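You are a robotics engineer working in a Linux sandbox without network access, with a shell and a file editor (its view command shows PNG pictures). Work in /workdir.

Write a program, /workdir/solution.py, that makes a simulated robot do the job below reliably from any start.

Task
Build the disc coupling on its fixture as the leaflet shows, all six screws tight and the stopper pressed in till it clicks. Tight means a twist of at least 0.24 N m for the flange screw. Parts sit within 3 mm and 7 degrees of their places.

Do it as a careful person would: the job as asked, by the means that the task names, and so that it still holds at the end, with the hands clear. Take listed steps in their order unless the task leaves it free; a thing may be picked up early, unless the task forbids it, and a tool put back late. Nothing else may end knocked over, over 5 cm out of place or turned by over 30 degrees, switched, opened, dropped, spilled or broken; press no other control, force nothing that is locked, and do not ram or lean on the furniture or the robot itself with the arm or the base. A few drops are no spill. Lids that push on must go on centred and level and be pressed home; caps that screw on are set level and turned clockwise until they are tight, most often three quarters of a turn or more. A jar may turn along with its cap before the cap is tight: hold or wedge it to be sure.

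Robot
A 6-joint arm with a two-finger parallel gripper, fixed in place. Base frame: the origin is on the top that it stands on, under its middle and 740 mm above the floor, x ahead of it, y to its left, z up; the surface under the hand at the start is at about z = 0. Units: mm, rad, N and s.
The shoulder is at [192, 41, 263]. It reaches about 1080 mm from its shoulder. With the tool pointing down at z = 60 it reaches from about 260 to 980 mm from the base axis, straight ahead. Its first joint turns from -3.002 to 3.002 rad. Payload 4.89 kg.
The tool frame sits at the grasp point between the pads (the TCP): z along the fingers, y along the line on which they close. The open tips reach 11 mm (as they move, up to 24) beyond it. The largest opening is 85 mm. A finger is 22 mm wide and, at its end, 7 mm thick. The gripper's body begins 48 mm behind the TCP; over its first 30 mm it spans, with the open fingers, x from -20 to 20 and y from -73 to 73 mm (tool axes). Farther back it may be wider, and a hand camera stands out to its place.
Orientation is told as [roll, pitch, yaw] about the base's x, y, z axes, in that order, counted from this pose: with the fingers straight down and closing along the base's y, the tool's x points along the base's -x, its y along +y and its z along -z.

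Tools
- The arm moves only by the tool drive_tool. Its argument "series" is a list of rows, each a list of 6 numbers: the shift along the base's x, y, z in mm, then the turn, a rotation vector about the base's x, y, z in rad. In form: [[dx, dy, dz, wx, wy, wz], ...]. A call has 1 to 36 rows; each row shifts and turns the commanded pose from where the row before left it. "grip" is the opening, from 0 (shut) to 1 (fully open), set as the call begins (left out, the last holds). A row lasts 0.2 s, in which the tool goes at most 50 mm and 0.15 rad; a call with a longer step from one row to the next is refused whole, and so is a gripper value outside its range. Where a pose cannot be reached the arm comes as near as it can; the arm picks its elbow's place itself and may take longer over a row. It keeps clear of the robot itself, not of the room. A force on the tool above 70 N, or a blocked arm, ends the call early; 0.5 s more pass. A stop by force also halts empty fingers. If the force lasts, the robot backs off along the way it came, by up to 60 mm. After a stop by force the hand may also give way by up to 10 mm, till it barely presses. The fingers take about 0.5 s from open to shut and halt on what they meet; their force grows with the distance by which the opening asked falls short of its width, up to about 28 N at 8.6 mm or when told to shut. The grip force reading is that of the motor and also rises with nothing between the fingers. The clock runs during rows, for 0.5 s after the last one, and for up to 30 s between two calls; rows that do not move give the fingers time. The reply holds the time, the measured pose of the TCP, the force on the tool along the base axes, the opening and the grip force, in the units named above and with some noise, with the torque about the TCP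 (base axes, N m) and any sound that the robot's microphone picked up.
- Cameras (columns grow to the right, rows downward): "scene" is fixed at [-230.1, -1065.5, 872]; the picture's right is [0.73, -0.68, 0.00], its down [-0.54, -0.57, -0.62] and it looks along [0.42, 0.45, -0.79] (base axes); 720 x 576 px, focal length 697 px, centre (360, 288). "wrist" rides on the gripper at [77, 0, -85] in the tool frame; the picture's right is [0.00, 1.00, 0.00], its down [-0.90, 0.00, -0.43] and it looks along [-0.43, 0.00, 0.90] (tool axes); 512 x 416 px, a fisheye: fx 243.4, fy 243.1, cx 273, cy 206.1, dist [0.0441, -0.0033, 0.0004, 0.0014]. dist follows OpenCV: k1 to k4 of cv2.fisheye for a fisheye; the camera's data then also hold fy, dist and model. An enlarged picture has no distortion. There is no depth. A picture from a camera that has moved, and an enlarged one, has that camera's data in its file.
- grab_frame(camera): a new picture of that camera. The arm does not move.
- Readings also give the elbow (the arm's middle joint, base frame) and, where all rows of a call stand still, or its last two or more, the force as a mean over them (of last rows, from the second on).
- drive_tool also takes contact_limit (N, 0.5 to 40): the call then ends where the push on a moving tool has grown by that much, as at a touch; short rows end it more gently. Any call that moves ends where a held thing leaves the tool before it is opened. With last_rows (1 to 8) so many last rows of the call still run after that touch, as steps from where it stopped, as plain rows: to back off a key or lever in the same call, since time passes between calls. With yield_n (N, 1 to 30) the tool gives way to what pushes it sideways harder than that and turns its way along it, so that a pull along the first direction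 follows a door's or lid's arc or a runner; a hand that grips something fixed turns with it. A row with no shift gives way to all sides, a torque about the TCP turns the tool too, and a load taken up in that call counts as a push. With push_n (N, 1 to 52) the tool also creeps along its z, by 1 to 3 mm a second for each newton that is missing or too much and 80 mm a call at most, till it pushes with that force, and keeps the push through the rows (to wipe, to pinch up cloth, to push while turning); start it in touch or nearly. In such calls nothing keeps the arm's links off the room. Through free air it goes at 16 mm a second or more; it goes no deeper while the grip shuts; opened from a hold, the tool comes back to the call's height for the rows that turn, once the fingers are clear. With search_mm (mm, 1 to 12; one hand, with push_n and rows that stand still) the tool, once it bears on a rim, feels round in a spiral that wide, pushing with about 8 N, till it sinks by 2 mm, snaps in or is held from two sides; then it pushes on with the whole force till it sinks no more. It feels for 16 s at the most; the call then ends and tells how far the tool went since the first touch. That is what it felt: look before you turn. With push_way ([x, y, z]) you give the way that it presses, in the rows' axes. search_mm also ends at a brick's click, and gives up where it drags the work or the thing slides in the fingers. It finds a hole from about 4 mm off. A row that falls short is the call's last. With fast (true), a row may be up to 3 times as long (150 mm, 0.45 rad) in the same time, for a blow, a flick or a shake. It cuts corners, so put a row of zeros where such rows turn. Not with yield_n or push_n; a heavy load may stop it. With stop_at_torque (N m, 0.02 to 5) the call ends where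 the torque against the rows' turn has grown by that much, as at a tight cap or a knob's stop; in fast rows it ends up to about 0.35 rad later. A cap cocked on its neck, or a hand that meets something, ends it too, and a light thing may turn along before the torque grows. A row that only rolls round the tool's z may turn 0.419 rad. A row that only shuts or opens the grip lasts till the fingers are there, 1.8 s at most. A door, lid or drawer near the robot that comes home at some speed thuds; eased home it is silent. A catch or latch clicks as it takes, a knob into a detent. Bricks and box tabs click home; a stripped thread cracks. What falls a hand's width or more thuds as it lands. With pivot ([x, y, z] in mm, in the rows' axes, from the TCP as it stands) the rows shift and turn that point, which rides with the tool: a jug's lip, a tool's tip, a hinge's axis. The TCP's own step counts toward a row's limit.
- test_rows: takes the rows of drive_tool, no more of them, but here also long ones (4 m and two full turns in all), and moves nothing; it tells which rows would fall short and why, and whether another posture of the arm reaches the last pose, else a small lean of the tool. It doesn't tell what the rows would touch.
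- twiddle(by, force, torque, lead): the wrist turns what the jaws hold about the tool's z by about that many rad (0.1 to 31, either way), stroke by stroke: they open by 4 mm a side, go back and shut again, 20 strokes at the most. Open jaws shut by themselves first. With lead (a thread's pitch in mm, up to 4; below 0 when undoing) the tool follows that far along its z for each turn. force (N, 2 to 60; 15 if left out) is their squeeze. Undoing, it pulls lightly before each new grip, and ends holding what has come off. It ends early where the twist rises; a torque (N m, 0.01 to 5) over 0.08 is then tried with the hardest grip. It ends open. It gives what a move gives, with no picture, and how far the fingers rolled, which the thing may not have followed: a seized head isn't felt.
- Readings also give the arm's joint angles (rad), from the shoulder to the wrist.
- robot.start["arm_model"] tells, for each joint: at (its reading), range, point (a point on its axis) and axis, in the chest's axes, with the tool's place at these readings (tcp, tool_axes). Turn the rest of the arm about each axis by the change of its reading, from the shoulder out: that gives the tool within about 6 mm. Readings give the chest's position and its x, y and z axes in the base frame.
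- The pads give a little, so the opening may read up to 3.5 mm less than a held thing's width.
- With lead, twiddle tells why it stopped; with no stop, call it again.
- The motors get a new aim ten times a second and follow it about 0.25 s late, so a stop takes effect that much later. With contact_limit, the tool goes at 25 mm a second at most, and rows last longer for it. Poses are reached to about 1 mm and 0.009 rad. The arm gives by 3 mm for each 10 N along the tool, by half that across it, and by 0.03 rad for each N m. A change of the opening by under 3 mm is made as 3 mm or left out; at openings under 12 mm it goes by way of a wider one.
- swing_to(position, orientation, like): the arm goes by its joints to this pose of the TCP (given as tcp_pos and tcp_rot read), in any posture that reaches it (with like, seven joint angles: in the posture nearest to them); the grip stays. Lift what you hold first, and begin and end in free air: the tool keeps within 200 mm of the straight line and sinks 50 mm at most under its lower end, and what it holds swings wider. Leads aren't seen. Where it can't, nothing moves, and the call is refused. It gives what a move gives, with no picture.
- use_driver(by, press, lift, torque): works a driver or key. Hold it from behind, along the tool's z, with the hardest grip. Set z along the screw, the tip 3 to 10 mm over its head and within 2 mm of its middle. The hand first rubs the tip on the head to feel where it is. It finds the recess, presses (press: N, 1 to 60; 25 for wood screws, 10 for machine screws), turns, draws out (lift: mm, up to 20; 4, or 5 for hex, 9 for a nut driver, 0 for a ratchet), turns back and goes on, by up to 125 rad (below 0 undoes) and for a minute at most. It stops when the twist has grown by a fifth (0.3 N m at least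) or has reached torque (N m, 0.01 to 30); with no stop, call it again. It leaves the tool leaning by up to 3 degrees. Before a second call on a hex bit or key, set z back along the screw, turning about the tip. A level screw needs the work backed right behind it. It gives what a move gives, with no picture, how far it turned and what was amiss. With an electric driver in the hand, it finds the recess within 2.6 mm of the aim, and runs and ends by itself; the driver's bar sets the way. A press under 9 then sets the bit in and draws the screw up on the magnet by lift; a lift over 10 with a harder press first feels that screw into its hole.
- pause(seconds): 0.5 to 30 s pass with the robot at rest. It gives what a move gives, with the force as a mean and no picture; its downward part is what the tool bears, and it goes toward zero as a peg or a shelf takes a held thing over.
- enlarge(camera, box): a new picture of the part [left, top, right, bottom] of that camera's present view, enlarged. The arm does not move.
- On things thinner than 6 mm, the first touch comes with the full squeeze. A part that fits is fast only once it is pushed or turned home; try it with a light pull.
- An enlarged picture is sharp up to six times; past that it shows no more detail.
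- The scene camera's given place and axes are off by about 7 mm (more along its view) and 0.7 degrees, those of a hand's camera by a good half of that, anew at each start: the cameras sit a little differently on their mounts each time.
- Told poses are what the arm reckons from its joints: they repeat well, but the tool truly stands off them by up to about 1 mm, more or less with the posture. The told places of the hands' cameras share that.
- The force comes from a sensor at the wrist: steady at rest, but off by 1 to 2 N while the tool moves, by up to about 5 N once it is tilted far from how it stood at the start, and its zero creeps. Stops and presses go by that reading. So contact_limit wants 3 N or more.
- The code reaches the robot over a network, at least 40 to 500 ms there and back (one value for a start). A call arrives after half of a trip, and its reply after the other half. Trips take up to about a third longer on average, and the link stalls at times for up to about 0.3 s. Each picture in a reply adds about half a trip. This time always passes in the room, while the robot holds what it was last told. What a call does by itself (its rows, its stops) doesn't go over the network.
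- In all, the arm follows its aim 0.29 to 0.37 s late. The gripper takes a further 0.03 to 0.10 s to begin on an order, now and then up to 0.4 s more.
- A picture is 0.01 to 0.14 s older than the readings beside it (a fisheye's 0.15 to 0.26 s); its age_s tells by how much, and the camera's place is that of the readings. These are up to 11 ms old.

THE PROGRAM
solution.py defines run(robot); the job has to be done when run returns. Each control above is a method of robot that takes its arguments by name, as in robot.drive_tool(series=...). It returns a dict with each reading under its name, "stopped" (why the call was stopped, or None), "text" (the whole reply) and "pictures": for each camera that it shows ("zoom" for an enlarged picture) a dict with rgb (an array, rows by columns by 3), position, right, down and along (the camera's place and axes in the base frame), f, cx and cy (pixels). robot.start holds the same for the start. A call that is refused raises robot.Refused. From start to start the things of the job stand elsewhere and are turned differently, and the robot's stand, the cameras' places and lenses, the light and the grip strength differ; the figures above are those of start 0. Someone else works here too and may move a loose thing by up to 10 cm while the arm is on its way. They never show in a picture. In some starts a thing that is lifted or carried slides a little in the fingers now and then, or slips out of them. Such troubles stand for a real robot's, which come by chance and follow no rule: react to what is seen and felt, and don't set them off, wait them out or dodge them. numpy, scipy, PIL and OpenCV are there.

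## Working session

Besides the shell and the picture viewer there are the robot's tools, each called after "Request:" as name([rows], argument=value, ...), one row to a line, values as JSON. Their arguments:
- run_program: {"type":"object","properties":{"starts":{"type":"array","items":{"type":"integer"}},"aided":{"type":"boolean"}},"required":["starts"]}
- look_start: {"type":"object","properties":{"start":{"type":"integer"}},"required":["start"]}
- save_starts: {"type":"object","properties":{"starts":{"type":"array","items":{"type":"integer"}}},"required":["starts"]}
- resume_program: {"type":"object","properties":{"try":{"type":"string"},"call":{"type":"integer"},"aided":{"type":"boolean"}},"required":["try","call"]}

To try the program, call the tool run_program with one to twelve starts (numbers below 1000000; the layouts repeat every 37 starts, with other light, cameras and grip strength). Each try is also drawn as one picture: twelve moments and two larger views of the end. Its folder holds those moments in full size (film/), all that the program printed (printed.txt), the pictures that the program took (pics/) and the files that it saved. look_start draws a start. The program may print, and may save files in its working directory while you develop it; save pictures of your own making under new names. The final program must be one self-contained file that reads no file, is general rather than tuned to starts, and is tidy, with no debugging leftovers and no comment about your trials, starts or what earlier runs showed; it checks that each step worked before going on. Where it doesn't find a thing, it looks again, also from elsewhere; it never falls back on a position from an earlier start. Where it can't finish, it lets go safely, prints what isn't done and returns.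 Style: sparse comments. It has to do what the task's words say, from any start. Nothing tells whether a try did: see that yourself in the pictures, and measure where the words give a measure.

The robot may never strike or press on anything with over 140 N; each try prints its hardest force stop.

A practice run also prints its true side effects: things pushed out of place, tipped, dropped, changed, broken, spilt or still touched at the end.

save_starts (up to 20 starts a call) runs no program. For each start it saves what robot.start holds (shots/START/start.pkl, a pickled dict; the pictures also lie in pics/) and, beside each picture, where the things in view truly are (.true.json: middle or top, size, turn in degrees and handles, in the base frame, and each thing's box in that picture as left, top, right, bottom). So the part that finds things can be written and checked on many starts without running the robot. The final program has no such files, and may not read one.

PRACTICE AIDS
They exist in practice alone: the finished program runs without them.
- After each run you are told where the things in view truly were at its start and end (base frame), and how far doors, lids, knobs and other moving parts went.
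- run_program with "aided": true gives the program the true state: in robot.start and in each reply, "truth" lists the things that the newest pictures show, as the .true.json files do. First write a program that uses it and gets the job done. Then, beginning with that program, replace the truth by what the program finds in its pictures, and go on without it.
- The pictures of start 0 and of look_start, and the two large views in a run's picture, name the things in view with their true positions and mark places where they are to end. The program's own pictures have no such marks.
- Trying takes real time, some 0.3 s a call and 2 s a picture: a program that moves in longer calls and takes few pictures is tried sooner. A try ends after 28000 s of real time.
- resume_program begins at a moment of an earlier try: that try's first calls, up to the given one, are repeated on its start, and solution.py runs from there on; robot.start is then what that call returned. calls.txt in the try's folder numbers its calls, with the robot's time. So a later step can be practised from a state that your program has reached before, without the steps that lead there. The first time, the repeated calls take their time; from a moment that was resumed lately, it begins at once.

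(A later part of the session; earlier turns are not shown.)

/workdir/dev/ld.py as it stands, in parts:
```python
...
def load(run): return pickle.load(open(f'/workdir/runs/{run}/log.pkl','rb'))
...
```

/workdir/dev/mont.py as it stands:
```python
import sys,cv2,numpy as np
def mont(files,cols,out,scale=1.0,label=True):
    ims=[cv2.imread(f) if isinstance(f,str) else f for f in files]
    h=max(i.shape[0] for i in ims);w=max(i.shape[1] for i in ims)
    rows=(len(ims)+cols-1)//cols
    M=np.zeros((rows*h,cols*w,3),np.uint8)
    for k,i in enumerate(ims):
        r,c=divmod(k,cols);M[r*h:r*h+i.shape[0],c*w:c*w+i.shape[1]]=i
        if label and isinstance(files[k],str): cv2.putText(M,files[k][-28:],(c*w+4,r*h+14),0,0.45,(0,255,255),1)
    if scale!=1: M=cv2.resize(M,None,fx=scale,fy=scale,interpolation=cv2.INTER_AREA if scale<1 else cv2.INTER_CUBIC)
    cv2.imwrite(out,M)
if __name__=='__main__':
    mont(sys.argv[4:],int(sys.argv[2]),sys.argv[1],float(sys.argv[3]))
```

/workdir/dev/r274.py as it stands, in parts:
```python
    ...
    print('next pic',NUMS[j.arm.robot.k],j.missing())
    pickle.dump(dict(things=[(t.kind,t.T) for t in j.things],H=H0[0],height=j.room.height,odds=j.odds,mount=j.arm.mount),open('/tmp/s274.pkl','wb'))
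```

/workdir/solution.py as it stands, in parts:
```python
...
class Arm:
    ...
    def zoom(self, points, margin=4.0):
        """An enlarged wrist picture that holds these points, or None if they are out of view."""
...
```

Request:
run_program(starts=[281,282,283,284,285,286,287,288,289,290,291,292], aided=false)

```text
start 281: the program ran to its end; ended at 1708 s after 824 calls; force stops 0; side effects: none; picture: runs/036_start281/film.png
truly, at the start (base frame, mm): thick lobed hub middle [130.0, -433.0, 16.0], turned 180.0 degrees; flex disc middle [315.0, -531.0, 6.0], turned -68.0 degrees; thin lobed hub middle [302.0, -358.0, 16.0], turned 100.0 degrees; spacer bush middle [207.0, -832.0, 8.0], turned 36.0 degrees; spacer bush middle [147.0, -537.0, 8.0], turned 84.0 degrees; spacer bush middle [55.0, -779.0, 8.0], turned -61.0 degrees; spacer bush middle [173.0, -898.0, 8.0], turned -131.0 degrees; spacer bush middle [22.0, -705.0, 8.0], turned 46.0 degrees; spacer bush middle [106.0, -590.0, 8.0], turned -96.0 degrees; flange screw middle [117.0, -827.0, 7.0], turned -52.0 degrees; flange screw middle [199.0, -698.0, 7.0], turned 109.0 degrees; flange screw middle [362.0, -877.0, 7.0], turned -97.0 degrees; flange screw middle [114.0, -642.0, 7.0], turned -164.0 degrees; flange screw middle [72.0, -539.0, 7.0], turned 121.0 degrees; flange screw middle [317.0, -665.0, 7.0], turned -86.0 degrees; bore stopper middle [402.0, -797.0, 9.0], turned -164.0 degrees
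truly, at the end (base frame, mm): thick lobed hub middle [210.0, -601.0, 36.0], turned 148.0 degrees; flex disc middle [210.0, -601.0, 42.0], turned -92.0 degrees; thin lobed hub middle [210.0, -601.0, 74.0], turned 88.0 degrees; spacer bush middle [193.0, -570.0, 39.0], turned 58.0 degrees; flange screw middle [229.0, -572.0, 56.0], turned 3.0 degrees; flange screw middle [194.0, -570.0, 38.0], turned 148.0 degrees; flange screw middle [227.0, -632.0, 56.0], turned 137.0 degrees; flange screw middle [175.0, -600.0, 56.0], turned -177.0 degrees; flange screw middle [192.0, -630.0, 38.0], turned -160.0 degrees; flange screw middle [245.0, -601.0, 38.0], turned -174.0 degrees; bore stopper middle [210.0, -601.0, 91.0], turned 179.0 degrees; screw block middle [311.0, -754.0, 12.0], turned -91.0 degrees; leaflet middle [529.0, -630.0, 133.0], turned -90.0 degrees; stop sleeve middle [170.0, -230.0, 10.0], turned -90.0 degrees; rusty piston middle [300.0, -220.0, 63.0], turned -90.0 degrees
fitting a screw: the screw slipped from the fingers
The coupling is built.

start 282: the program ran to its end; ended at 1643 s after 766 calls; force stops 0; side effects: none; picture: runs/036_start282/film.png
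truly, at the start (base frame, mm): thick lobed hub middle [90.0, -385.0, 16.0], turned -147.0 degrees; flex disc middle [353.0, -553.0, 7.0], turned 91.0 degrees; thin lobed hub middle [401.0, -306.0, 16.0], turned 32.0 degrees; spacer bush middle [186.0, -794.0, 8.0], turned -101.0 degrees; spacer bush middle [119.0, -539.0, 8.0], turned -87.0 degrees; spacer bush middle [114.0, -668.0, 8.0], turned -60.0 degrees; spacer bush middle [262.0, -428.0, 8.0], turned -95.0 degrees; spacer bush middle [194.0, -617.0, 8.0], turned -17.0 degrees; spacer bush middle [138.0, -499.0, 8.0], turned 81.0 degrees; flange screw middle [244.0, -659.0, 7.0], turned 166.0 degrees; flange screw middle [436.0, -617.0, 7.0], turned 16.0 degrees; flange screw middle [388.0, -822.0, 7.0], turned 135.0 degrees; flange screw middle [218.0, -469.0, 7.0], turned 99.0 degrees; flange screw middle [232.0, -928.0, 7.0], turned -82.0 degrees; flange screw middle [173.0, -552.0, 7.0], turned 111.0 degrees; bore stopper middle [49.0, -639.0, 9.0], turned -56.0 degrees
truly, at the end (base frame, mm): thick lobed hub middle [261.0, -550.0, 36.0], turned -92.0 degrees; flex disc middle [260.0, -551.0, 42.0], turned 148.0 degrees; thin lobed hub middle [260.0, -551.0, 74.0], turned -33.0 degrees; flange screw middle [295.0, -551.0, 38.0], turned -13.0 degrees; flange screw middle [279.0, -521.0, 56.0], turned -7.0 degrees; flange screw middle [225.0, -549.0, 56.0], turned 145.0 degrees; flange screw middle [276.0, -582.0, 56.0], turned -178.0 degrees; flange screw middle [243.0, -520.0, 38.0], turned 79.0 degrees; flange screw middle [242.0, -580.0, 38.0], turned 78.0 degrees; bore stopper middle [259.0, -551.0, 91.0], turned -43.0 degrees; screw block middle [362.0, -705.0, 12.0], turned -90.0 degrees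; leaflet middle [561.0, -610.0, 133.0], turned -91.0 degrees; red hex key middle [319.0, -853.0, 60.0], turned -99.0 degrees; key block middle [320.0, -853.0, 21.0], turned -112.0 degrees; rusty piston middle [350.0, -170.0, 63.0], turned -90.0 degrees
fitting a bush: the bush is not where it was
The coupling is built.

start 283: the program ran to its end; ended at 1411 s after 780 calls; force stops 0; side effects: none; picture: runs/036_start283/film.png
truly, at the start (base frame, mm): thick lobed hub middle [128.0, -502.0, 16.0], turned -36.0 degrees; flex disc middle [302.0, -330.0, 6.0], turned -80.0 degrees; thin lobed hub middle [386.0, -466.0, 16.0], turned -64.0 degrees; spacer bush middle [149.0, -648.0, 8.0], turned 180.0 degrees; spacer bush middle [226.0, -758.0, 8.0], turned 128.0 degrees; spacer bush middle [442.0, -685.0, 8.0], turned -106.0 degrees; spacer bush middle [272.0, -715.0, 8.0], turned -47.0 degrees; spacer bush middle [423.0, -883.0, 8.0], turned 52.0 degrees; spacer bush middle [174.0, -872.0, 8.0], turned -176.0 degrees; flange screw middle [133.0, -919.0, 7.0], turned -124.0 degrees; flange screw middle [392.0, -597.0, 7.0], turned -47.0 degrees; flange screw middle [208.0, -816.0, 7.0], turned -148.0 degrees; flange screw middle [182.0, -667.0, 7.0], turned 161.0 degrees; flange screw middle [108.0, -593.0, 7.0], turned 129.0 degrees; flange screw middle [62.0, -732.0, 7.0], turned 138.0 degrees; bore stopper middle [21.0, -632.0, 9.0], turned -91.0 degrees
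truly, at the end (base frame, mm): thick lobed hub middle [260.0, -600.0, 36.0], turned 28.0 degrees; flex disc middle [260.0, -601.0, 42.0], turned -92.0 degrees; thin lobed hub middle [261.0, -601.0, 74.0], turned -32.0 degrees; flange screw middle [277.0, -632.0, 56.0], turned -63.0 degrees; flange screw middle [242.0, -630.0, 38.0], turned -115.0 degrees; flange screw middle [295.0, -601.0, 38.0], turned 168.0 degrees; flange screw middle [279.0, -572.0, 56.0], turned -117.0 degrees; flange screw middle [244.0, -570.0, 38.0], turned 125.0 degrees; flange screw middle [225.0, -600.0, 56.0], turned -169.0 degrees; bore stopper middle [261.0, -602.0, 91.0], turned -62.0 degrees; screw block middle [362.0, -755.0, 12.0], turned -90.0 degrees; leaflet middle [580.0, -625.0, 133.0], turned -90.0 degrees; red hex key middle [303.0, -937.0, 60.0], turned -50.0 degrees; key block middle [304.0, -936.0, 21.0], turned -64.0 degrees; stop sleeve middle [220.0, -230.0, 10.0], turned -90.0 degrees; rusty piston middle [350.0, -220.0, 63.0], turned -90.0 degrees
The coupling is built.

start 284: the program ran to its end; ended at 1656 s after 874 calls; force stops 0; side effects: none; picture: runs/036_start284/film.png
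truly, at the start (base frame, mm): thick lobed hub middle [300.0, -184.0, 16.0], turned 16.0 degrees; flex disc middle [683.0, -133.0, 6.0], turned 126.0 degrees; thin lobed hub middle [526.0, -75.0, 16.0], turned -35.0 degrees; spacer bush middle [635.0, -275.0, 8.0], turned -97.0 degrees; spacer bush middle [620.0, -14.0, 8.0], turned 118.0 degrees; spacer bush middle [694.0, -402.0, 8.0], turned 46.0 degrees; spacer bush middle [446.0, -351.0, 8.0], turned -41.0 degrees; spacer bush middle [575.0, -370.0, 8.0], turned 58.0 degrees; spacer bush middle [557.0, -486.0, 8.0], turned -75.0 degrees; flange screw middle [727.0, -431.0, 7.0], turned 130.0 degrees; flange screw middle [804.0, -526.0, 7.0], turned -108.0 degrees; flange screw middle [535.0, -305.0, 7.0], turned 134.0 degrees; flange screw middle [472.0, -164.0, 7.0], turned -132.0 degrees; flange screw middle [607.0, -130.0, 7.0], turned -73.0 degrees; flange screw middle [788.0, -372.0, 7.0], turned 79.0 degrees; bore stopper middle [631.0, -486.0, 9.0], turned 61.0 degrees
truly, at the end (base frame, mm): thick lobed hub middle [572.0, -205.0, 36.0], turned 74.0 degrees; flex disc middle [573.0, -205.0, 42.0], turned 74.0 degrees; thin lobed hub middle [574.0, -205.0, 74.0], turned -107.0 degrees; spacer bush middle [582.0, -239.0, 39.0], turned 45.0 degrees; flange screw middle [539.0, -195.0, 38.0], turned 105.0 degrees; flange screw middle [548.0, -229.0, 56.0], turned -109.0 degrees; flange screw middle [565.0, -171.0, 56.0], turned -13.0 degrees; flange screw middle [582.0, -239.0, 38.0], turned -130.0 degrees; flange screw middle [598.0, -180.0, 38.0], turned 161.0 degrees; flange screw middle [607.0, -215.0, 56.0], turned 3.0 degrees; bore stopper middle [574.0, -205.0, 92.0], turned 74.0 degrees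; screw block middle [755.0, -243.0, 12.0], turned -45.0 degrees; leaflet middle [772.0, 33.0, 133.0], turned -43.0 degrees; red hex key middle [875.0, -340.0, 60.0], turned -5.0 degrees; key block middle [874.0, -340.0, 21.0], turned -18.0 degrees; stop sleeve middle [283.0, 28.0, 10.0], turned -45.0 degrees
fitting a bush: the bush slipped from the fingers
fitting a bush: the bush slipped from the fingers
fitting a screw: the screw slipped from the fingers
fitting a screw: the screw slipped from the fingers
The coupling is built.

start 285: the program ran to its end; ended at 1387 s after 768 calls; force stops 0; side effects: none; picture: runs/036_start285/film.png
truly, at the start (base frame, mm): thick lobed hub middle [304.0, -190.0, 16.0], turned -31.0 degrees; flex disc middle [512.0, -88.0, 7.0], turned 30.0 degrees; thin lobed hub middle [377.0, 49.0, 16.0], turned 31.0 degrees; spacer bush middle [565.0, -532.0, 8.0], turned -73.0 degrees; spacer bush middle [406.0, -256.0, 8.0], turned -76.0 degrees; spacer bush middle [622.0, -293.0, 8.0], turned -59.0 degrees; spacer bush middle [514.0, -410.0, 8.0], turned -137.0 degrees; spacer bush middle [579.0, -365.0, 8.0], turned 100.0 degrees; spacer bush middle [659.0, -470.0, 8.0], turned 51.0 degrees; flange screw middle [610.0, -164.0, 7.0], turned -133.0 degrees; flange screw middle [854.0, -319.0, 7.0], turned 30.0 degrees; flange screw middle [447.0, -328.0, 7.0], turned -170.0 degrees; flange screw middle [552.0, -484.0, 7.0], turned -96.0 degrees; flange screw middle [704.0, -158.0, 7.0], turned -63.0 degrees; flange screw middle [762.0, -207.0, 7.0], turned 86.0 degrees; bore stopper middle [849.0, -255.0, 9.0], turned -64.0 degrees
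truly, at the end (base frame, mm): thick lobed hub middle [503.0, -205.0, 36.0], turned -47.0 degrees; flex disc middle [502.0, -205.0, 42.0], turned -47.0 degrees; thin lobed hub middle [502.0, -204.0, 74.0], turned 13.0 degrees; flange screw middle [511.0, -239.0, 38.0], turned -117.0 degrees; flange screw middle [477.0, -229.0, 56.0], turned -94.0 degrees; flange screw middle [528.0, -181.0, 38.0], turned 52.0 degrees; flange screw middle [469.0, -195.0, 38.0], turned -146.0 degrees; flange screw middle [536.0, -215.0, 56.0], turned 2.0 degrees; flange screw middle [494.0, -171.0, 56.0], turned 84.0 degrees; bore stopper middle [502.0, -205.0, 92.0], turned -82.0 degrees; screw block middle [684.0, -243.0, 12.0], turned -45.0 degrees; leaflet middle [749.0, -1.0, 133.0], turned -45.0 degrees; red hex key middle [780.0, -378.0, 60.0], turned -44.0 degrees; key block middle [777.0, -378.0, 21.0], turned -58.0 degrees; stop sleeve middle [212.0, 28.0, 10.0], turned -45.0 degrees; rusty piston middle [297.0, 127.0, 63.0], turned -45.0 degrees
fitting a thick hub: the thick hub is not where it was
The coupling is built.

start 286: the program ran to its end; ended at 1470 s after 816 calls; force stops 0; side effects: none; picture: runs/036_start286/film.png
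truly, at the start (base frame, mm): thick lobed hub middle [231.0, -468.0, 16.0], turned -84.0 degrees; flex disc middle [397.0, -470.0, 6.0], turned 141.0 degrees; thin lobed hub middle [139.0, -720.0, 16.0], turned -100.0 degrees; spacer bush middle [61.0, -832.0, 8.0], turned -71.0 degrees; spacer bush middle [450.0, -649.0, 8.0], turned -177.0 degrees; spacer bush middle [162.0, -839.0, 8.0], turned -116.0 degrees; spacer bush middle [229.0, -880.0, 8.0], turned -20.0 degrees; spacer bush middle [35.0, -547.0, 8.0], turned 88.0 degrees; spacer bush middle [65.0, -911.0, 8.0], turned -162.0 degrees; flange screw middle [83.0, -621.0, 7.0], turned -126.0 degrees; flange screw middle [154.0, -610.0, 7.0], turned -167.0 degrees; flange screw middle [298.0, -780.0, 7.0], turned -57.0 degrees; flange screw middle [398.0, -649.0, 7.0], turned 1.0 degrees; flange screw middle [367.0, -703.0, 7.0], turned -54.0 degrees; flange screw middle [249.0, -786.0, 7.0], turned -10.0 degrees; bore stopper middle [325.0, -962.0, 9.0], turned 139.0 degrees
truly, at the end (base frame, mm): thick lobed hub middle [261.0, -650.0, 36.0], turned -92.0 degrees; flex disc middle [260.0, -650.0, 42.0], turned 148.0 degrees; thin lobed hub middle [261.0, -649.0, 74.0], turned -33.0 degrees; spacer bush middle [242.0, -680.0, 39.0], turned -73.0 degrees; flange screw middle [279.0, -620.0, 56.0], turned 39.0 degrees; flange screw middle [277.0, -681.0, 56.0], turned -57.0 degrees; flange screw middle [244.0, -619.0, 38.0], turned 32.0 degrees; flange screw middle [242.0, -680.0, 38.0], turned 50.0 degrees; flange screw middle [296.0, -651.0, 38.0], turned -3.0 degrees; flange screw middle [225.0, -648.0, 56.0], turned 150.0 degrees; bore stopper middle [260.0, -650.0, 91.0], turned 137.0 degrees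; screw block middle [362.0, -805.0, 12.0], turned -90.0 degrees; leaflet middle [579.0, -680.0, 133.0], turned -90.0 degrees; red hex key middle [444.0, -948.0, 60.0], turned -95.0 degrees; key block middle [444.0, -947.0, 21.0], turned -108.0 degrees; stop sleeve middle [220.0, -280.0, 10.0], turned -90.0 degrees
fitting a screw: the screw is not where it was
The coupling is built.

start 287: the program ran to its end; ended at 1826 s after 850 calls; force stops 0; side effects: none; picture: runs/036_start287/film.png
truly, at the start (base frame, mm): thick lobed hub middle [402.0, -235.0, 16.0], turned -135.0 degrees; flex disc middle [644.0, -157.0, 6.0], turned -49.0 degrees; thin lobed hub middle [485.0, -128.0, 16.0], turned -98.0 degrees; spacer bush middle [693.0, -244.0, 8.0], turned -40.0 degrees; spacer bush middle [720.0, -282.0, 8.0], turned 79.0 degrees; spacer bush middle [730.0, -411.0, 8.0], turned -32.0 degrees; spacer bush middle [546.0, -543.0, 8.0], turned -156.0 degrees; spacer bush middle [820.0, -539.0, 8.0], turned 141.0 degrees; spacer bush middle [827.0, -484.0, 8.0], turned -50.0 degrees; flange screw middle [686.0, -433.0, 7.0], turned -166.0 degrees; flange screw middle [477.0, -328.0, 7.0], turned -148.0 degrees; flange screw middle [768.0, -445.0, 7.0], turned -121.0 degrees; flange screw middle [632.0, -462.0, 7.0], turned -157.0 degrees; flange screw middle [574.0, -577.0, 7.0], turned -98.0 degrees; flange screw middle [739.0, -332.0, 24.0], turned -48.0 degrees; bore stopper middle [885.0, -321.0, 9.0], turned 76.0 degrees
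truly, at the end (base frame, mm): thick lobed hub middle [609.0, -312.0, 36.0], turned -167.0 degrees; flex disc middle [608.0, -312.0, 42.0], turned -47.0 degrees; thin lobed hub middle [609.0, -313.0, 74.0], turned -108.0 degrees; spacer bush middle [575.0, -301.0, 39.0], turned -158.0 degrees; flange screw middle [601.0, -278.0, 56.0], turned 121.0 degrees; flange screw middle [634.0, -287.0, 38.0], turned -161.0 degrees; flange screw middle [583.0, -336.0, 56.0], turned -21.0 degrees; flange screw middle [642.0, -323.0, 56.0], turned -45.0 degrees; flange screw middle [617.0, -345.0, 38.0], turned -48.0 degrees; flange screw middle [575.0, -301.0, 38.0], turned -38.0 degrees; bore stopper middle [608.0, -313.0, 91.0], turned 58.0 degrees; screw block middle [789.0, -348.0, 12.0], turned -45.0 degrees; leaflet middle [857.0, -106.0, 133.0], turned -45.0 degrees; red hex key middle [930.0, -427.0, 60.0], turned -61.0 degrees; key block middle [930.0, -427.0, 21.0], turned -75.0 degrees; stop sleeve middle [318.0, -78.0, 10.0], turned -45.0 degrees
fitting a thin hub: the thin hub slipped from the fingers
fitting a screw: the screw slipped from the fingers
The coupling is built.

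start 288: the program ran to its end; ended at 1505 s after 818 calls; force stops 0; side effects: none; picture: runs/036_start288/film.png
truly, at the start (base frame, mm): thick lobed hub middle [352.0, 464.0, 16.0], turned 30.0 degrees; flex disc middle [149.0, 684.0, 6.0], turned -7.0 degrees; thin lobed hub middle [77.0, 398.0, 16.0], turned 170.0 degrees; spacer bush middle [126.0, 573.0, 8.0], turned -90.0 degrees; spacer bush middle [437.0, 621.0, 8.0], turned 64.0 degrees; spacer bush middle [440.0, 741.0, 8.0], turned -146.0 degrees; spacer bush middle [250.0, 871.0, 8.0], turned 110.0 degrees; spacer bush middle [354.0, 696.0, 8.0], turned -55.0 degrees; spacer bush middle [507.0, 678.0, 8.0], turned -93.0 degrees; flange screw middle [149.0, 540.0, 7.0], turned 86.0 degrees; flange screw middle [49.0, 643.0, 7.0], turned 32.0 degrees; flange screw middle [205.0, 838.0, 7.0], turned 119.0 degrees; flange screw middle [262.0, 555.0, 12.0], turned 1.0 degrees; flange screw middle [468.0, 782.0, 7.0], turned 119.0 degrees; flange screw middle [478.0, 571.0, 7.0], turned -127.0 degrees; bore stopper middle [498.0, 858.0, 9.0], turned -3.0 degrees
truly, at the end (base frame, mm): thick lobed hub middle [240.0, 609.0, 36.0], turned 43.0 degrees; flex disc middle [241.0, 609.0, 42.0], turned 43.0 degrees; thin lobed hub middle [240.0, 609.0, 74.0], turned 102.0 degrees; flange screw middle [275.0, 617.0, 38.0], turned 161.0 degrees; flange screw middle [251.0, 642.0, 56.0], turned 48.0 degrees; flange screw middle [207.0, 601.0, 56.0], turned -97.0 degrees; flange screw middle [217.0, 634.0, 38.0], turned 116.0 degrees; flange screw middle [265.0, 583.0, 56.0], turned -88.0 degrees; flange screw middle [231.0, 575.0, 38.0], turned -102.0 degrees; bore stopper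 middle [240.0, 609.0, 92.0], turned -6.0 degrees; screw block middle [277.0, 789.0, 12.0], turned 45.0 degrees; red hex key middle [392.0, 886.0, 60.0], turned 40.0 degrees; leaflet middle [76.0, 890.0, 133.0], turned 47.0 degrees; key block middle [393.0, 886.0, 21.0], turned 26.0 degrees; stop sleeve middle [7.0, 318.0, 10.0], turned 45.0 degrees; rusty piston middle [-92.0, 403.0, 63.0], turned 45.0 degrees
fitting a thick hub: the thick hub slipped from the fingers
The coupling is built.

start 289: the program ran to its end; ended at 1592 s after 832 calls; force stops 0; side effects: none; picture: runs/036_start289/film.png
truly, at the start (base frame, mm): thick lobed hub middle [361.0, -204.0, 16.0], turned -142.0 degrees; flex disc middle [717.0, -231.0, 6.0], turned -38.0 degrees; thin lobed hub middle [580.0, -108.0, 16.0], turned -10.0 degrees; spacer bush middle [913.0, -360.0, 8.0], turned 25.0 degrees; spacer bush middle [490.0, -229.0, 8.0], turned 54.0 degrees; spacer bush middle [758.0, -523.0, 8.0], turned 62.0 degrees; spacer bush middle [545.0, -255.0, 8.0], turned 11.0 degrees; spacer bush middle [430.0, -262.0, 8.0], turned -59.0 degrees; spacer bush middle [853.0, -614.0, 8.0], turned 172.0 degrees; flange screw middle [686.0, -351.0, 7.0], turned 142.0 degrees; flange screw middle [764.0, -425.0, 7.0], turned -47.0 degrees; flange screw middle [814.0, -254.0, 7.0], turned 16.0 degrees; flange screw middle [683.0, -653.0, 7.0], turned -135.0 degrees; flange screw middle [717.0, -566.0, 7.0], turned -164.0 degrees; flange screw middle [561.0, -348.0, 11.0], turned -70.0 degrees; bore stopper middle [649.0, -503.0, 9.0], turned 61.0 degrees
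truly, at the end (base frame, mm): thick lobed hub middle [609.0, -312.0, 36.0], turned -167.0 degrees; flex disc middle [609.0, -311.0, 42.0], turned -47.0 degrees; thin lobed hub middle [609.0, -311.0, 74.0], turned 12.0 degrees; spacer bush middle [576.0, -301.0, 39.0], turned -61.0 degrees; flange screw middle [575.0, -301.0, 38.0], turned 171.0 degrees; flange screw middle [601.0, -277.0, 56.0], turned 47.0 degrees; flange screw middle [643.0, -322.0, 56.0], turned -43.0 degrees; flange screw middle [634.0, -287.0, 38.0], turned -139.0 degrees; flange screw middle [583.0, -335.0, 56.0], turned -161.0 degrees; flange screw middle [617.0, -345.0, 38.0], turned 154.0 degrees; bore stopper middle [610.0, -311.0, 91.0], turned 74.0 degrees; screw block middle [789.0, -347.0, 12.0], turned -45.0 degrees; red hex key middle [880.0, -459.0, 60.0], turned -49.0 degrees; leaflet middle [855.0, -107.0, 133.0], turned -45.0 degrees; rusty piston middle [403.0, 21.0, 63.0], turned -45.0 degrees
clearing the fixture: the screw slipped from the fingers
The coupling is built.

start 290: the program ran to its end; ended at 1421 s after 738 calls; force stops 0; side effects: none; picture: runs/036_start290/film.png
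truly, at the start (base frame, mm): thick lobed hub middle [181.0, -273.0, 16.0], turned 138.0 degrees; flex disc middle [322.0, -375.0, 6.0], turned -179.0 degrees; thin lobed hub middle [351.0, -243.0, 16.0], turned -95.0 degrees; spacer bush middle [178.0, -565.0, 8.0], turned -44.0 degrees; spacer bush middle [9.0, -574.0, 8.0], turned 10.0 degrees; spacer bush middle [399.0, -425.0, 8.0], turned -1.0 degrees; spacer bush middle [279.0, -637.0, 8.0], turned 141.0 degrees; spacer bush middle [181.0, -672.0, 8.0], turned 39.0 degrees; spacer bush middle [150.0, -774.0, 8.0], turned 32.0 degrees; flange screw middle [101.0, -818.0, 7.0], turned -120.0 degrees; flange screw middle [55.0, -532.0, 7.0], turned -170.0 degrees; flange screw middle [134.0, -609.0, 7.0], turned 84.0 degrees; flange screw middle [116.0, -527.0, 7.0], turned 92.0 degrees; flange screw middle [226.0, -703.0, 7.0], turned 144.0 degrees; flange screw middle [363.0, -539.0, 7.0], turned -39.0 degrees; bore stopper middle [450.0, -655.0, 9.0], turned -132.0 degrees
truly, at the end (base frame, mm): thick lobed hub middle [260.0, -501.0, 36.0], turned 148.0 degrees; flex disc middle [261.0, -501.0, 42.0], turned 148.0 degrees; thin lobed hub middle [261.0, -500.0, 74.0], turned -152.0 degrees; flange screw middle [242.0, -530.0, 38.0], turned -92.0 degrees; flange screw middle [226.0, -500.0, 56.0], turned -152.0 degrees; flange screw middle [244.0, -469.0, 38.0], turned 139.0 degrees; flange screw middle [279.0, -471.0, 56.0], turned 51.0 degrees; flange screw middle [277.0, -532.0, 56.0], turned -21.0 degrees; flange screw middle [295.0, -501.0, 38.0], turned -139.0 degrees; bore stopper middle [261.0, -500.0, 91.0], turned -149.0 degrees; screw block middle [362.0, -655.0, 12.0], turned -90.0 degrees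; red hex key middle [371.0, -791.0, 60.0], turned -89.0 degrees; leaflet middle [579.0, -530.0, 133.0], turned -90.0 degrees; key block middle [373.0, -792.0, 21.0], turned -103.0 degrees; rusty piston middle [350.0, -120.0, 63.0], turned -90.0 degrees
The coupling is built.

start 291: the program ran to its end; ended at 1494 s after 827 calls; force stops 0; side effects: none; picture: runs/036_start291/film.png
truly, at the start (base frame, mm): thick lobed hub middle [145.0, -338.0, 16.0], turned -101.0 degrees; flex disc middle [323.0, -616.0, 6.0], turned -114.0 degrees; thin lobed hub middle [316.0, -385.0, 16.0], turned -167.0 degrees; spacer bush middle [134.0, -529.0, 8.0], turned 117.0 degrees; spacer bush middle [194.0, -871.0, 8.0], turned 63.0 degrees; spacer bush middle [77.0, -567.0, 8.0], turned 162.0 degrees; spacer bush middle [56.0, -514.0, 8.0], turned -162.0 degrees; spacer bush middle [213.0, -701.0, 8.0], turned 167.0 degrees; spacer bush middle [86.0, -901.0, 8.0], turned 148.0 degrees; flange screw middle [244.0, -493.0, 7.0], turned -167.0 degrees; flange screw middle [176.0, -829.0, 7.0], turned 161.0 degrees; flange screw middle [27.0, -739.0, 7.0], turned 178.0 degrees; flange screw middle [170.0, -483.0, 7.0], turned -146.0 degrees; flange screw middle [393.0, -785.0, 7.0], turned 43.0 degrees; flange screw middle [147.0, -744.0, 7.0], turned 52.0 degrees; bore stopper middle [114.0, -649.0, 9.0], turned 19.0 degrees
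truly, at the end (base frame, mm): thick lobed hub middle [211.0, -600.0, 36.0], turned -92.0 degrees; flex disc middle [210.0, -601.0, 42.0], turned -92.0 degrees; thin lobed hub middle [211.0, -602.0, 74.0], turned -153.0 degrees; spacer bush middle [194.0, -570.0, 39.0], turned 47.0 degrees; spacer bush middle [175.0, -600.0, 53.0], turned 101.0 degrees; flange screw middle [193.0, -570.0, 38.0], turned 124.0 degrees; flange screw middle [245.0, -601.0, 38.0], turned 163.0 degrees; flange screw middle [192.0, -630.0, 38.0], turned -139.0 degrees; flange screw middle [227.0, -632.0, 56.0], turned -54.0 degrees; flange screw middle [229.0, -571.0, 56.0], turned 31.0 degrees; flange screw middle [175.0, -600.0, 56.0], turned 175.0 degrees; bore stopper middle [210.0, -602.0, 92.0], turned 32.0 degrees; screw block middle [311.0, -754.0, 12.0], turned -90.0 degrees; red hex key middle [280.0, -902.0, 60.0], turned -98.0 degrees; leaflet middle [529.0, -630.0, 133.0], turned -90.0 degrees; key block middle [280.0, -902.0, 21.0], turned -111.0 degrees
fitting a disc: the disc is not where it was
fitting a bush: the bush slipped from the fingers
The coupling is built.

start 292: the program ran to its end; ended at 1409 s after 676 calls; force stops 0; side effects: none; picture: runs/036_start292/film.png
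truly, at the start (base frame, mm): thick lobed hub middle [342.0, -405.0, 16.0], turned -58.0 degrees; flex disc middle [5.0, -577.0, 6.0], turned 31.0 degrees; thin lobed hub middle [341.0, -230.0, 16.0], turned 156.0 degrees; spacer bush middle [104.0, -532.0, 8.0], turned -13.0 degrees; spacer bush middle [174.0, -388.0, 8.0], turned -18.0 degrees; spacer bush middle [101.0, -581.0, 8.0], turned -129.0 degrees; spacer bush middle [189.0, -736.0, 8.0], turned -88.0 degrees; spacer bush middle [397.0, -548.0, 8.0], turned -103.0 degrees; spacer bush middle [368.0, -761.0, 8.0], turned -44.0 degrees; flange screw middle [183.0, -847.0, 7.0], turned -82.0 degrees; flange screw middle [384.0, -693.0, 7.0], turned -107.0 degrees; flange screw middle [180.0, -640.0, 7.0], turned -51.0 degrees; flange screw middle [168.0, -330.0, 7.0], turned 97.0 degrees; flange screw middle [257.0, -576.0, 7.0], turned -9.0 degrees; flange screw middle [334.0, -521.0, 7.0], turned 157.0 degrees; bore stopper middle [115.0, -735.0, 9.0], turned 30.0 degrees
truly, at the end (base frame, mm): thick lobed hub middle [211.0, -500.0, 36.0], turned -91.0 degrees; flex disc middle [211.0, -501.0, 42.0], turned 29.0 degrees; thin lobed hub middle [211.0, -501.0, 74.0], turned 89.0 degrees; spacer bush middle [228.0, -532.0, 53.0], turned -79.0 degrees; flange screw middle [264.0, -726.0, 7.0], turned -130.0 degrees; flange screw middle [229.0, -471.0, 60.0], turned 92.0 degrees; flange screw middle [194.0, -470.0, 38.0], turned 81.0 degrees; flange screw middle [192.0, -530.0, 38.0], turned 79.0 degrees; flange screw middle [176.0, -500.0, 60.0], turned 152.0 degrees; flange screw middle [245.0, -501.0, 38.0], turned 148.0 degrees; bore stopper middle [115.0, -735.0, 9.0], turned 30.0 degrees;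 red hex key middle [281.0, -776.0, 60.0], turned -103.0 degrees; key block middle [279.0, -775.0, 21.0], turned -103.0 degrees; screw block middle [298.0, -655.0, 12.0], turned -97.0 degrees; leaflet middle [529.0, -530.0, 133.0], turned -90.0 degrees
fitting a screw: the screw slipped from the fingers
fitting a screw: the hand cannot get at the screw
fitting a screw: the hand cannot get at the screw
fitting a screw: the hand cannot get at the screw
fitting a screw: the hand cannot get at the screw
fitting a screw: the hand cannot get at the screw
fitting a screw: the hand cannot get at the screw
fitting a screw: the hand cannot get at the screw
fitting a screw: the hand cannot get at the screw
fitting a screw: the hand cannot get at the screw
fitting a screw: the hand cannot get at the screw
fitting a screw: the hand cannot get at the screw
fitting a screw: the hand cannot get at the screw
fitting a screw: the hand cannot get at the screw
Not done: fitting a screw failed
Not done: 1 x stopper not fitted
Not done: 1 x screw not fitted
Not done: 3 screws not tight
```

View /workdir/runs/036_start292/film.png

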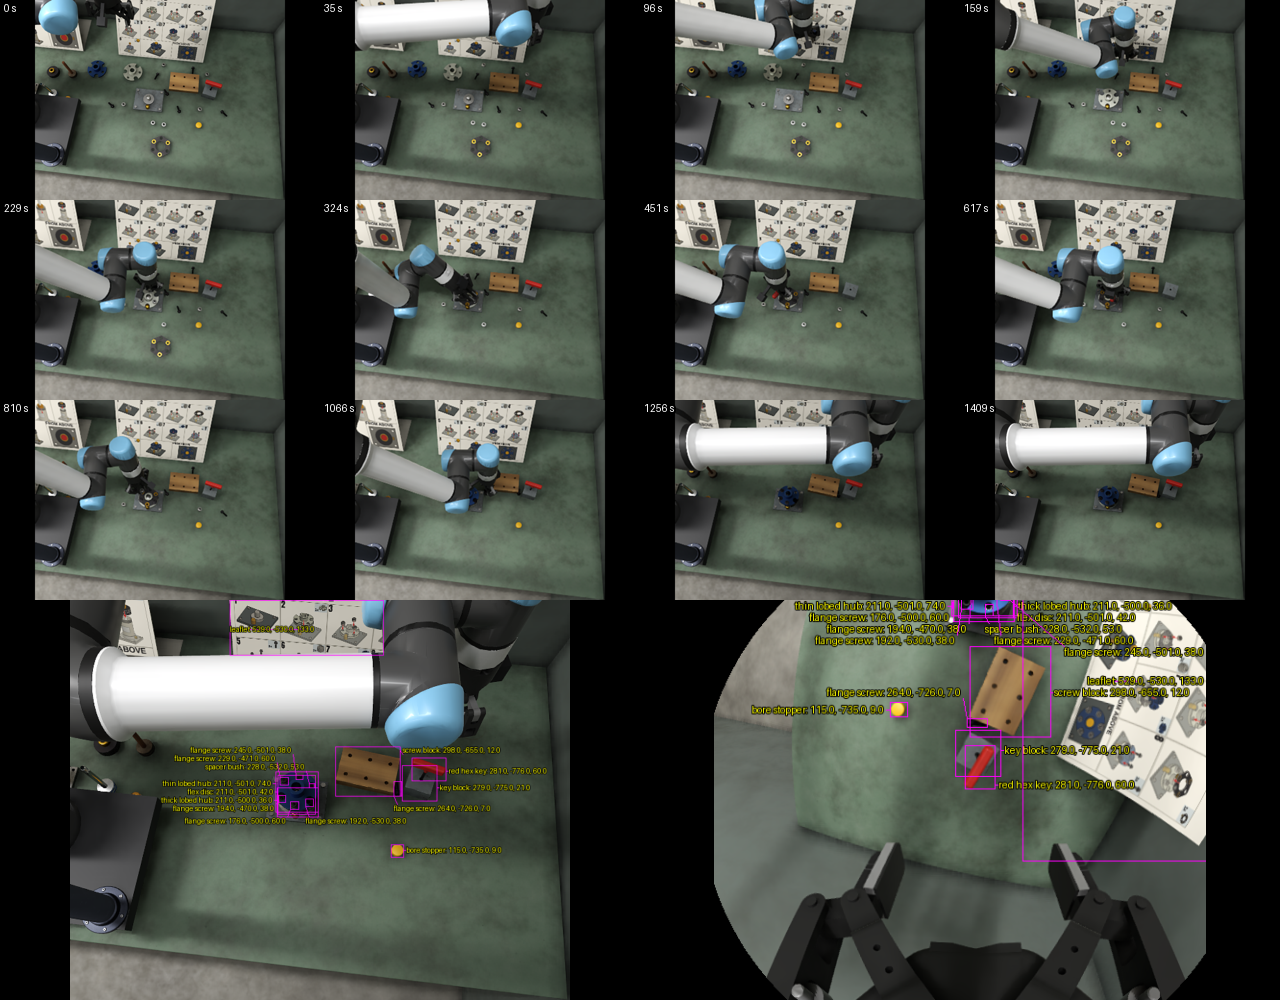

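```bash
cd /workdir && cp solution.py dev/solution_036.py && cp -r src dev/src_036 && sed -i "s#^RUN=.*#RUN=os.environ.get('RUN','/workdir/runs/034_start274')#; s#/tmp/s274.pkl#/tmp/s%s.pkl'%RUN[-3:]+'#" dev/r274.py && RUN=/workdir/runs/036_start292 python dev/r274.py | head -5; python - <<'E'
import json,glob,os
import numpy as np
F=sorted(glob.glob('runs/036_start292/pics/*zoom.json'));last=None
for f in F[-150:]:
    d=json.load(open(f));p=np.round(np.array(d['position'])/5)*5
    if last is None or (p!=last).any(): print(os.path.basename(f)[:3], p, round(d['f']),end='; ')
    last=p
E
```

```text
fixture [ 210.7 -500.    -0.2] y-180.0 z[0.0, -0.0, 1.0]
rack [ 312.9 -655.     0.3] y-180.0 z[-0.001, -0.0, 1.0]
key [ 281.6 -777.     5.5] y-103.4 z[-0.023, 0.018, 1.0]
holder [ 279.4 -775.5   -0. ] y76.6 z[-0.0, -0.0, 1.0]
thick hub [ 342.2 -405.8    0.1] y91.9 z[-0.0, -0.001, 1.0]
407 [ 230. -565.  260.] 908; 438 [ 225. -575.  255.] 503; 441 [ 265. -840.  235.] 500; 451 [ 260. -845.  245.] 1410; 454 [  75. -630.  165.] 1404; 459 [  75. -630.  175.] 1370; 462 [ 200. -520.  185.] 1370; 476 [ 200. -515.  215.] 854; 479 [ 125. -800.  140.] 1418; 484 [ 125. -800.  145.] 1370; 486 [  85. -495.  160.] 1370; 494 [  85. -495.  190.] 724; 497 [ 115. -390.  165.] 1404; 502 [ 115. -390.  170.] 1370; 504 [ 200. -480.  185.] 1370; 511 [ 200. -480.  215.] 626; 514 [ 290. -200.  175.] 678; 519 [ 290. -200.  185.] 492; 522 [ 210. -515.  220.] 493; 536 [ 220. -445.  235.] 793; 540 [ 160. -855.  180.] 1395; 545 [ 160. -855.  185.] 1385; 548 [ 210. -570.  440.] 265; 556 [ 320. -695.  150.] 1420; 567 [  55. -590.  175.] 1357; 572 [  50. -590.  185.] 1370; 574 [ 295. -370.  165.] 1370; 579 [ 290. -370.  140.] 1387; 582 [ 290. -370.  180.] 676; 586 [ 215. -515.  145.] 1406; 597 [  10. -650.  175.]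 1355; 602 [  10. -645.  185.] 1355; 605 [  75. -440.  165.] 1351; 609 [  75. -475.  185.] 1377; 610 [  75. -475.  190.] 686; 621 [  75. -470.  160.] 1377; 624 [  75. -470.  205.] 758; 633 [ 265. -675.  440.] 265; 640 [ 225. -550.  440.] 265; 648 [ 250. -680.  440.] 265; 655 [ 255. -680.  440.] 265; 699 [ 250. -680.  440.] 265; 706 [ 255. -680.  440.] 265; 
```

```bash
cd /workdir && P=runs/036_start292/pics; ls $P | grep png | awk -F_ '$1>=545 && $1<=660{printf "%s ",$1}'; python dev/mont.py /tmp/m1.png 4 0.68 $P/545_zoom.png $P/552_zoom.png $P/556_zoom.png $P/567_zoom.png $P/572_zoom.png $P/634_zoom.png $P/637_zoom.png $P/644_zoom.png $P/649_zoom.png $P/652_zoom.png $P/656_zoom.png $P/659_zoom.png; awk '$1>=505 && $1<=600' runs/036_start292/calls.txt | sed 's/ s drive_tool/d/; s/ s enlarge/e/' | tr '\n' ';'; python dev/mont.py /tmp/m2.png 3 0.75 runs/036_start292/film/08* runs/036_start292/film/09* runs/036_start292/film/10*
```

```text
545 548 549 550 551 552 553 556 567 572 574 575 579 582 583 586 597 602 605 606 607 609 610 621 624 625 633 634 635 636 637 638 640 641 643 644 645 646 648 649 650 651 652 653 655 656 657 658 659 660 505 983.1d;506 985.0d;507 986.9d;508 988.8d;509 993.8d;510 995.5d;511 997.6d;512 999.3d;513 1001.0d;514 1005.8d;515 1006.0e;516 1008.1d;517 1010.2d;518 1011.9d;519 1013.8d;520 1014.1e;521 1020.4d;522 1020.7e;523 1021.2e;524 1022.7d;525 1024.2d;526 1027.3d;527 1027.6e;528 1029.8d;529 1031.5d;530 1031.8e;531 1032.3e;532 1066.2d;533 1066.5e;534 1072.7d;535 1074.8d;536 1076.5d;537 1078.4d;538 1082.0d;539 1083.7d;540 1085.8d;541 1087.5d;542 1089.2d;543 1095.4d;544 1095.6e;545 1097.7d;546 1099.8d;547 1101.6d;548 1103.5d;549 1103.8e;550 1112.9d;551 1114.8d;552 1115.2e;553 1116.1e;554 1116.7e;555 1120.1d;556 1120.4e;557 1120.9e;558 1122.5d;559 1124.0d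;560 1126.2d;561 1127.4d;562 1128.9d;563 1130.6d;564 1131.9d;565 1133.5d;566 1136.1d;567 1136.4e;568 1138.4d;569 1140.1d;570 1140.4e;571 1140.9e;572 1157.2d;573 1159.0d;574 1162.0d;575 1165.9d;576 1167.8d;577 1169.1d;578 1174.0d;579 1174.3e;580 1174.7e;581 1175.1e;582 1175.5e;583 1175.9e;584 1176.3e;585 1181.0d;586 1181.2e;587 1181.6e;588 1182.0e;589 1182.5e;590 1182.9e;591 1183.3e;592 1202.6d;593 1202.9e;594 1203.3e;595 1203.7e;596 1204.1e;597 1204.5e;598 1204.9e;599 1220.8d;600 1221.1e;
```

View /tmp/m1.png

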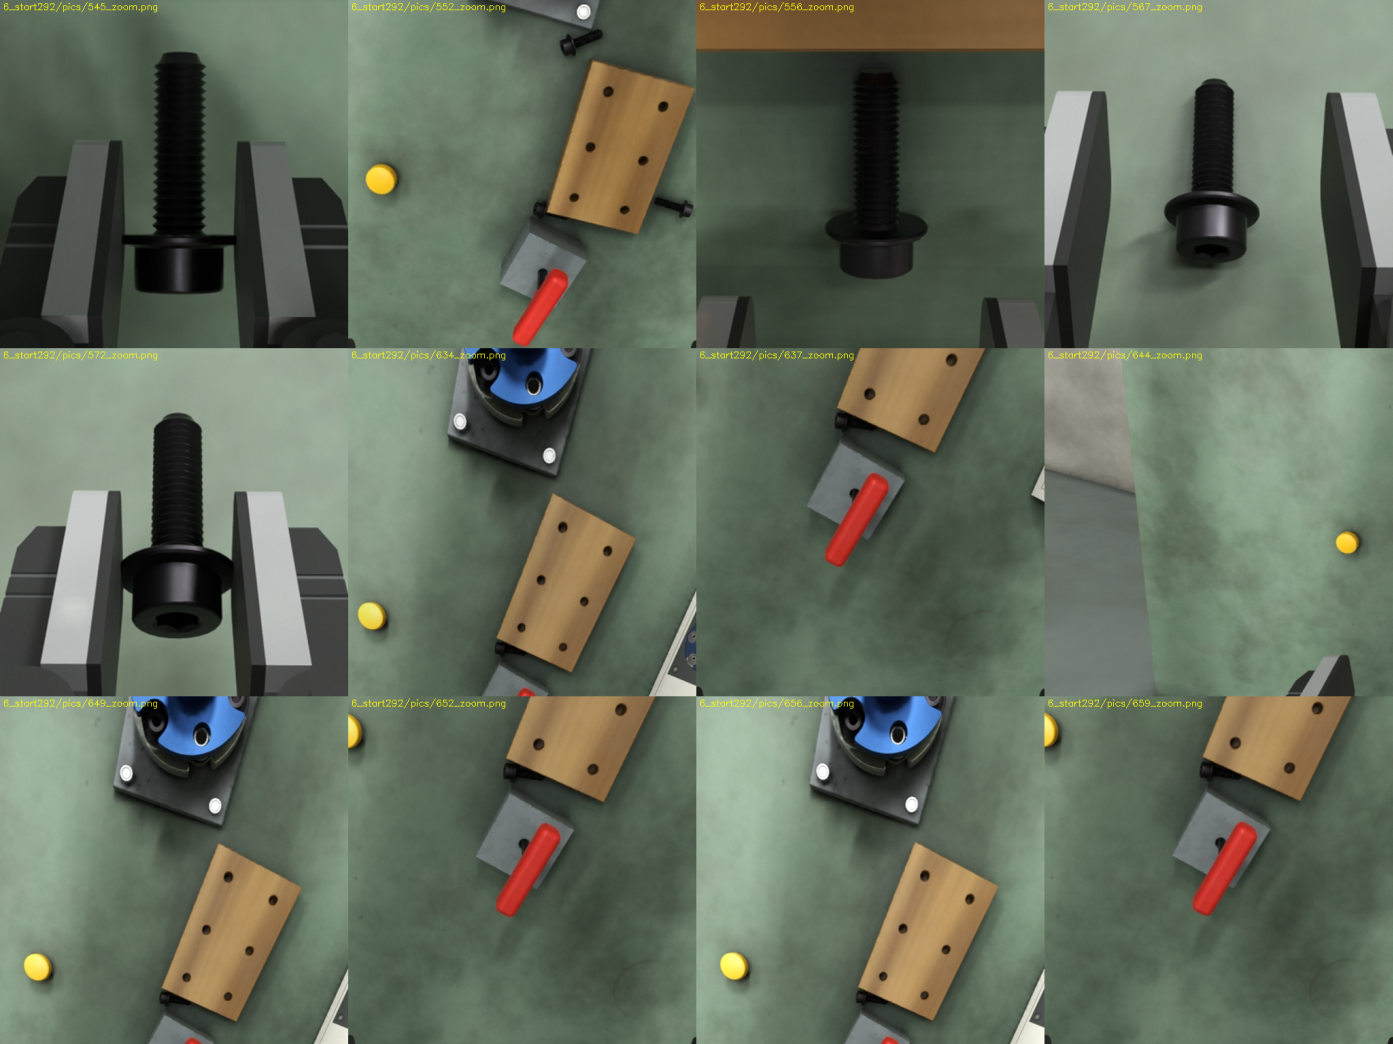

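```bash
cd /workdir && cmp solution.py runs/036_start292/solution.py && echo "solution.py is the file that was run" && grep -c slipped runs/036_start*/printed.txt | tr '\n' ' ' && grep -l "coupling is built" runs/036_start*/printed.txt | wc -l
```

```text
solution.py is the file that was run
runs/036_start281/printed.txt:1 runs/036_start282/printed.txt:0 runs/036_start283/printed.txt:0 runs/036_start284/printed.txt:4 runs/036_start285/printed.txt:0 runs/036_start286/printed.txt:0 runs/036_start287/printed.txt:2 runs/036_start288/printed.txt:1 runs/036_start289/printed.txt:1 runs/036_start290/printed.txt:0 runs/036_start291/printed.txt:1 runs/036_start292/printed.txt:1 11
```

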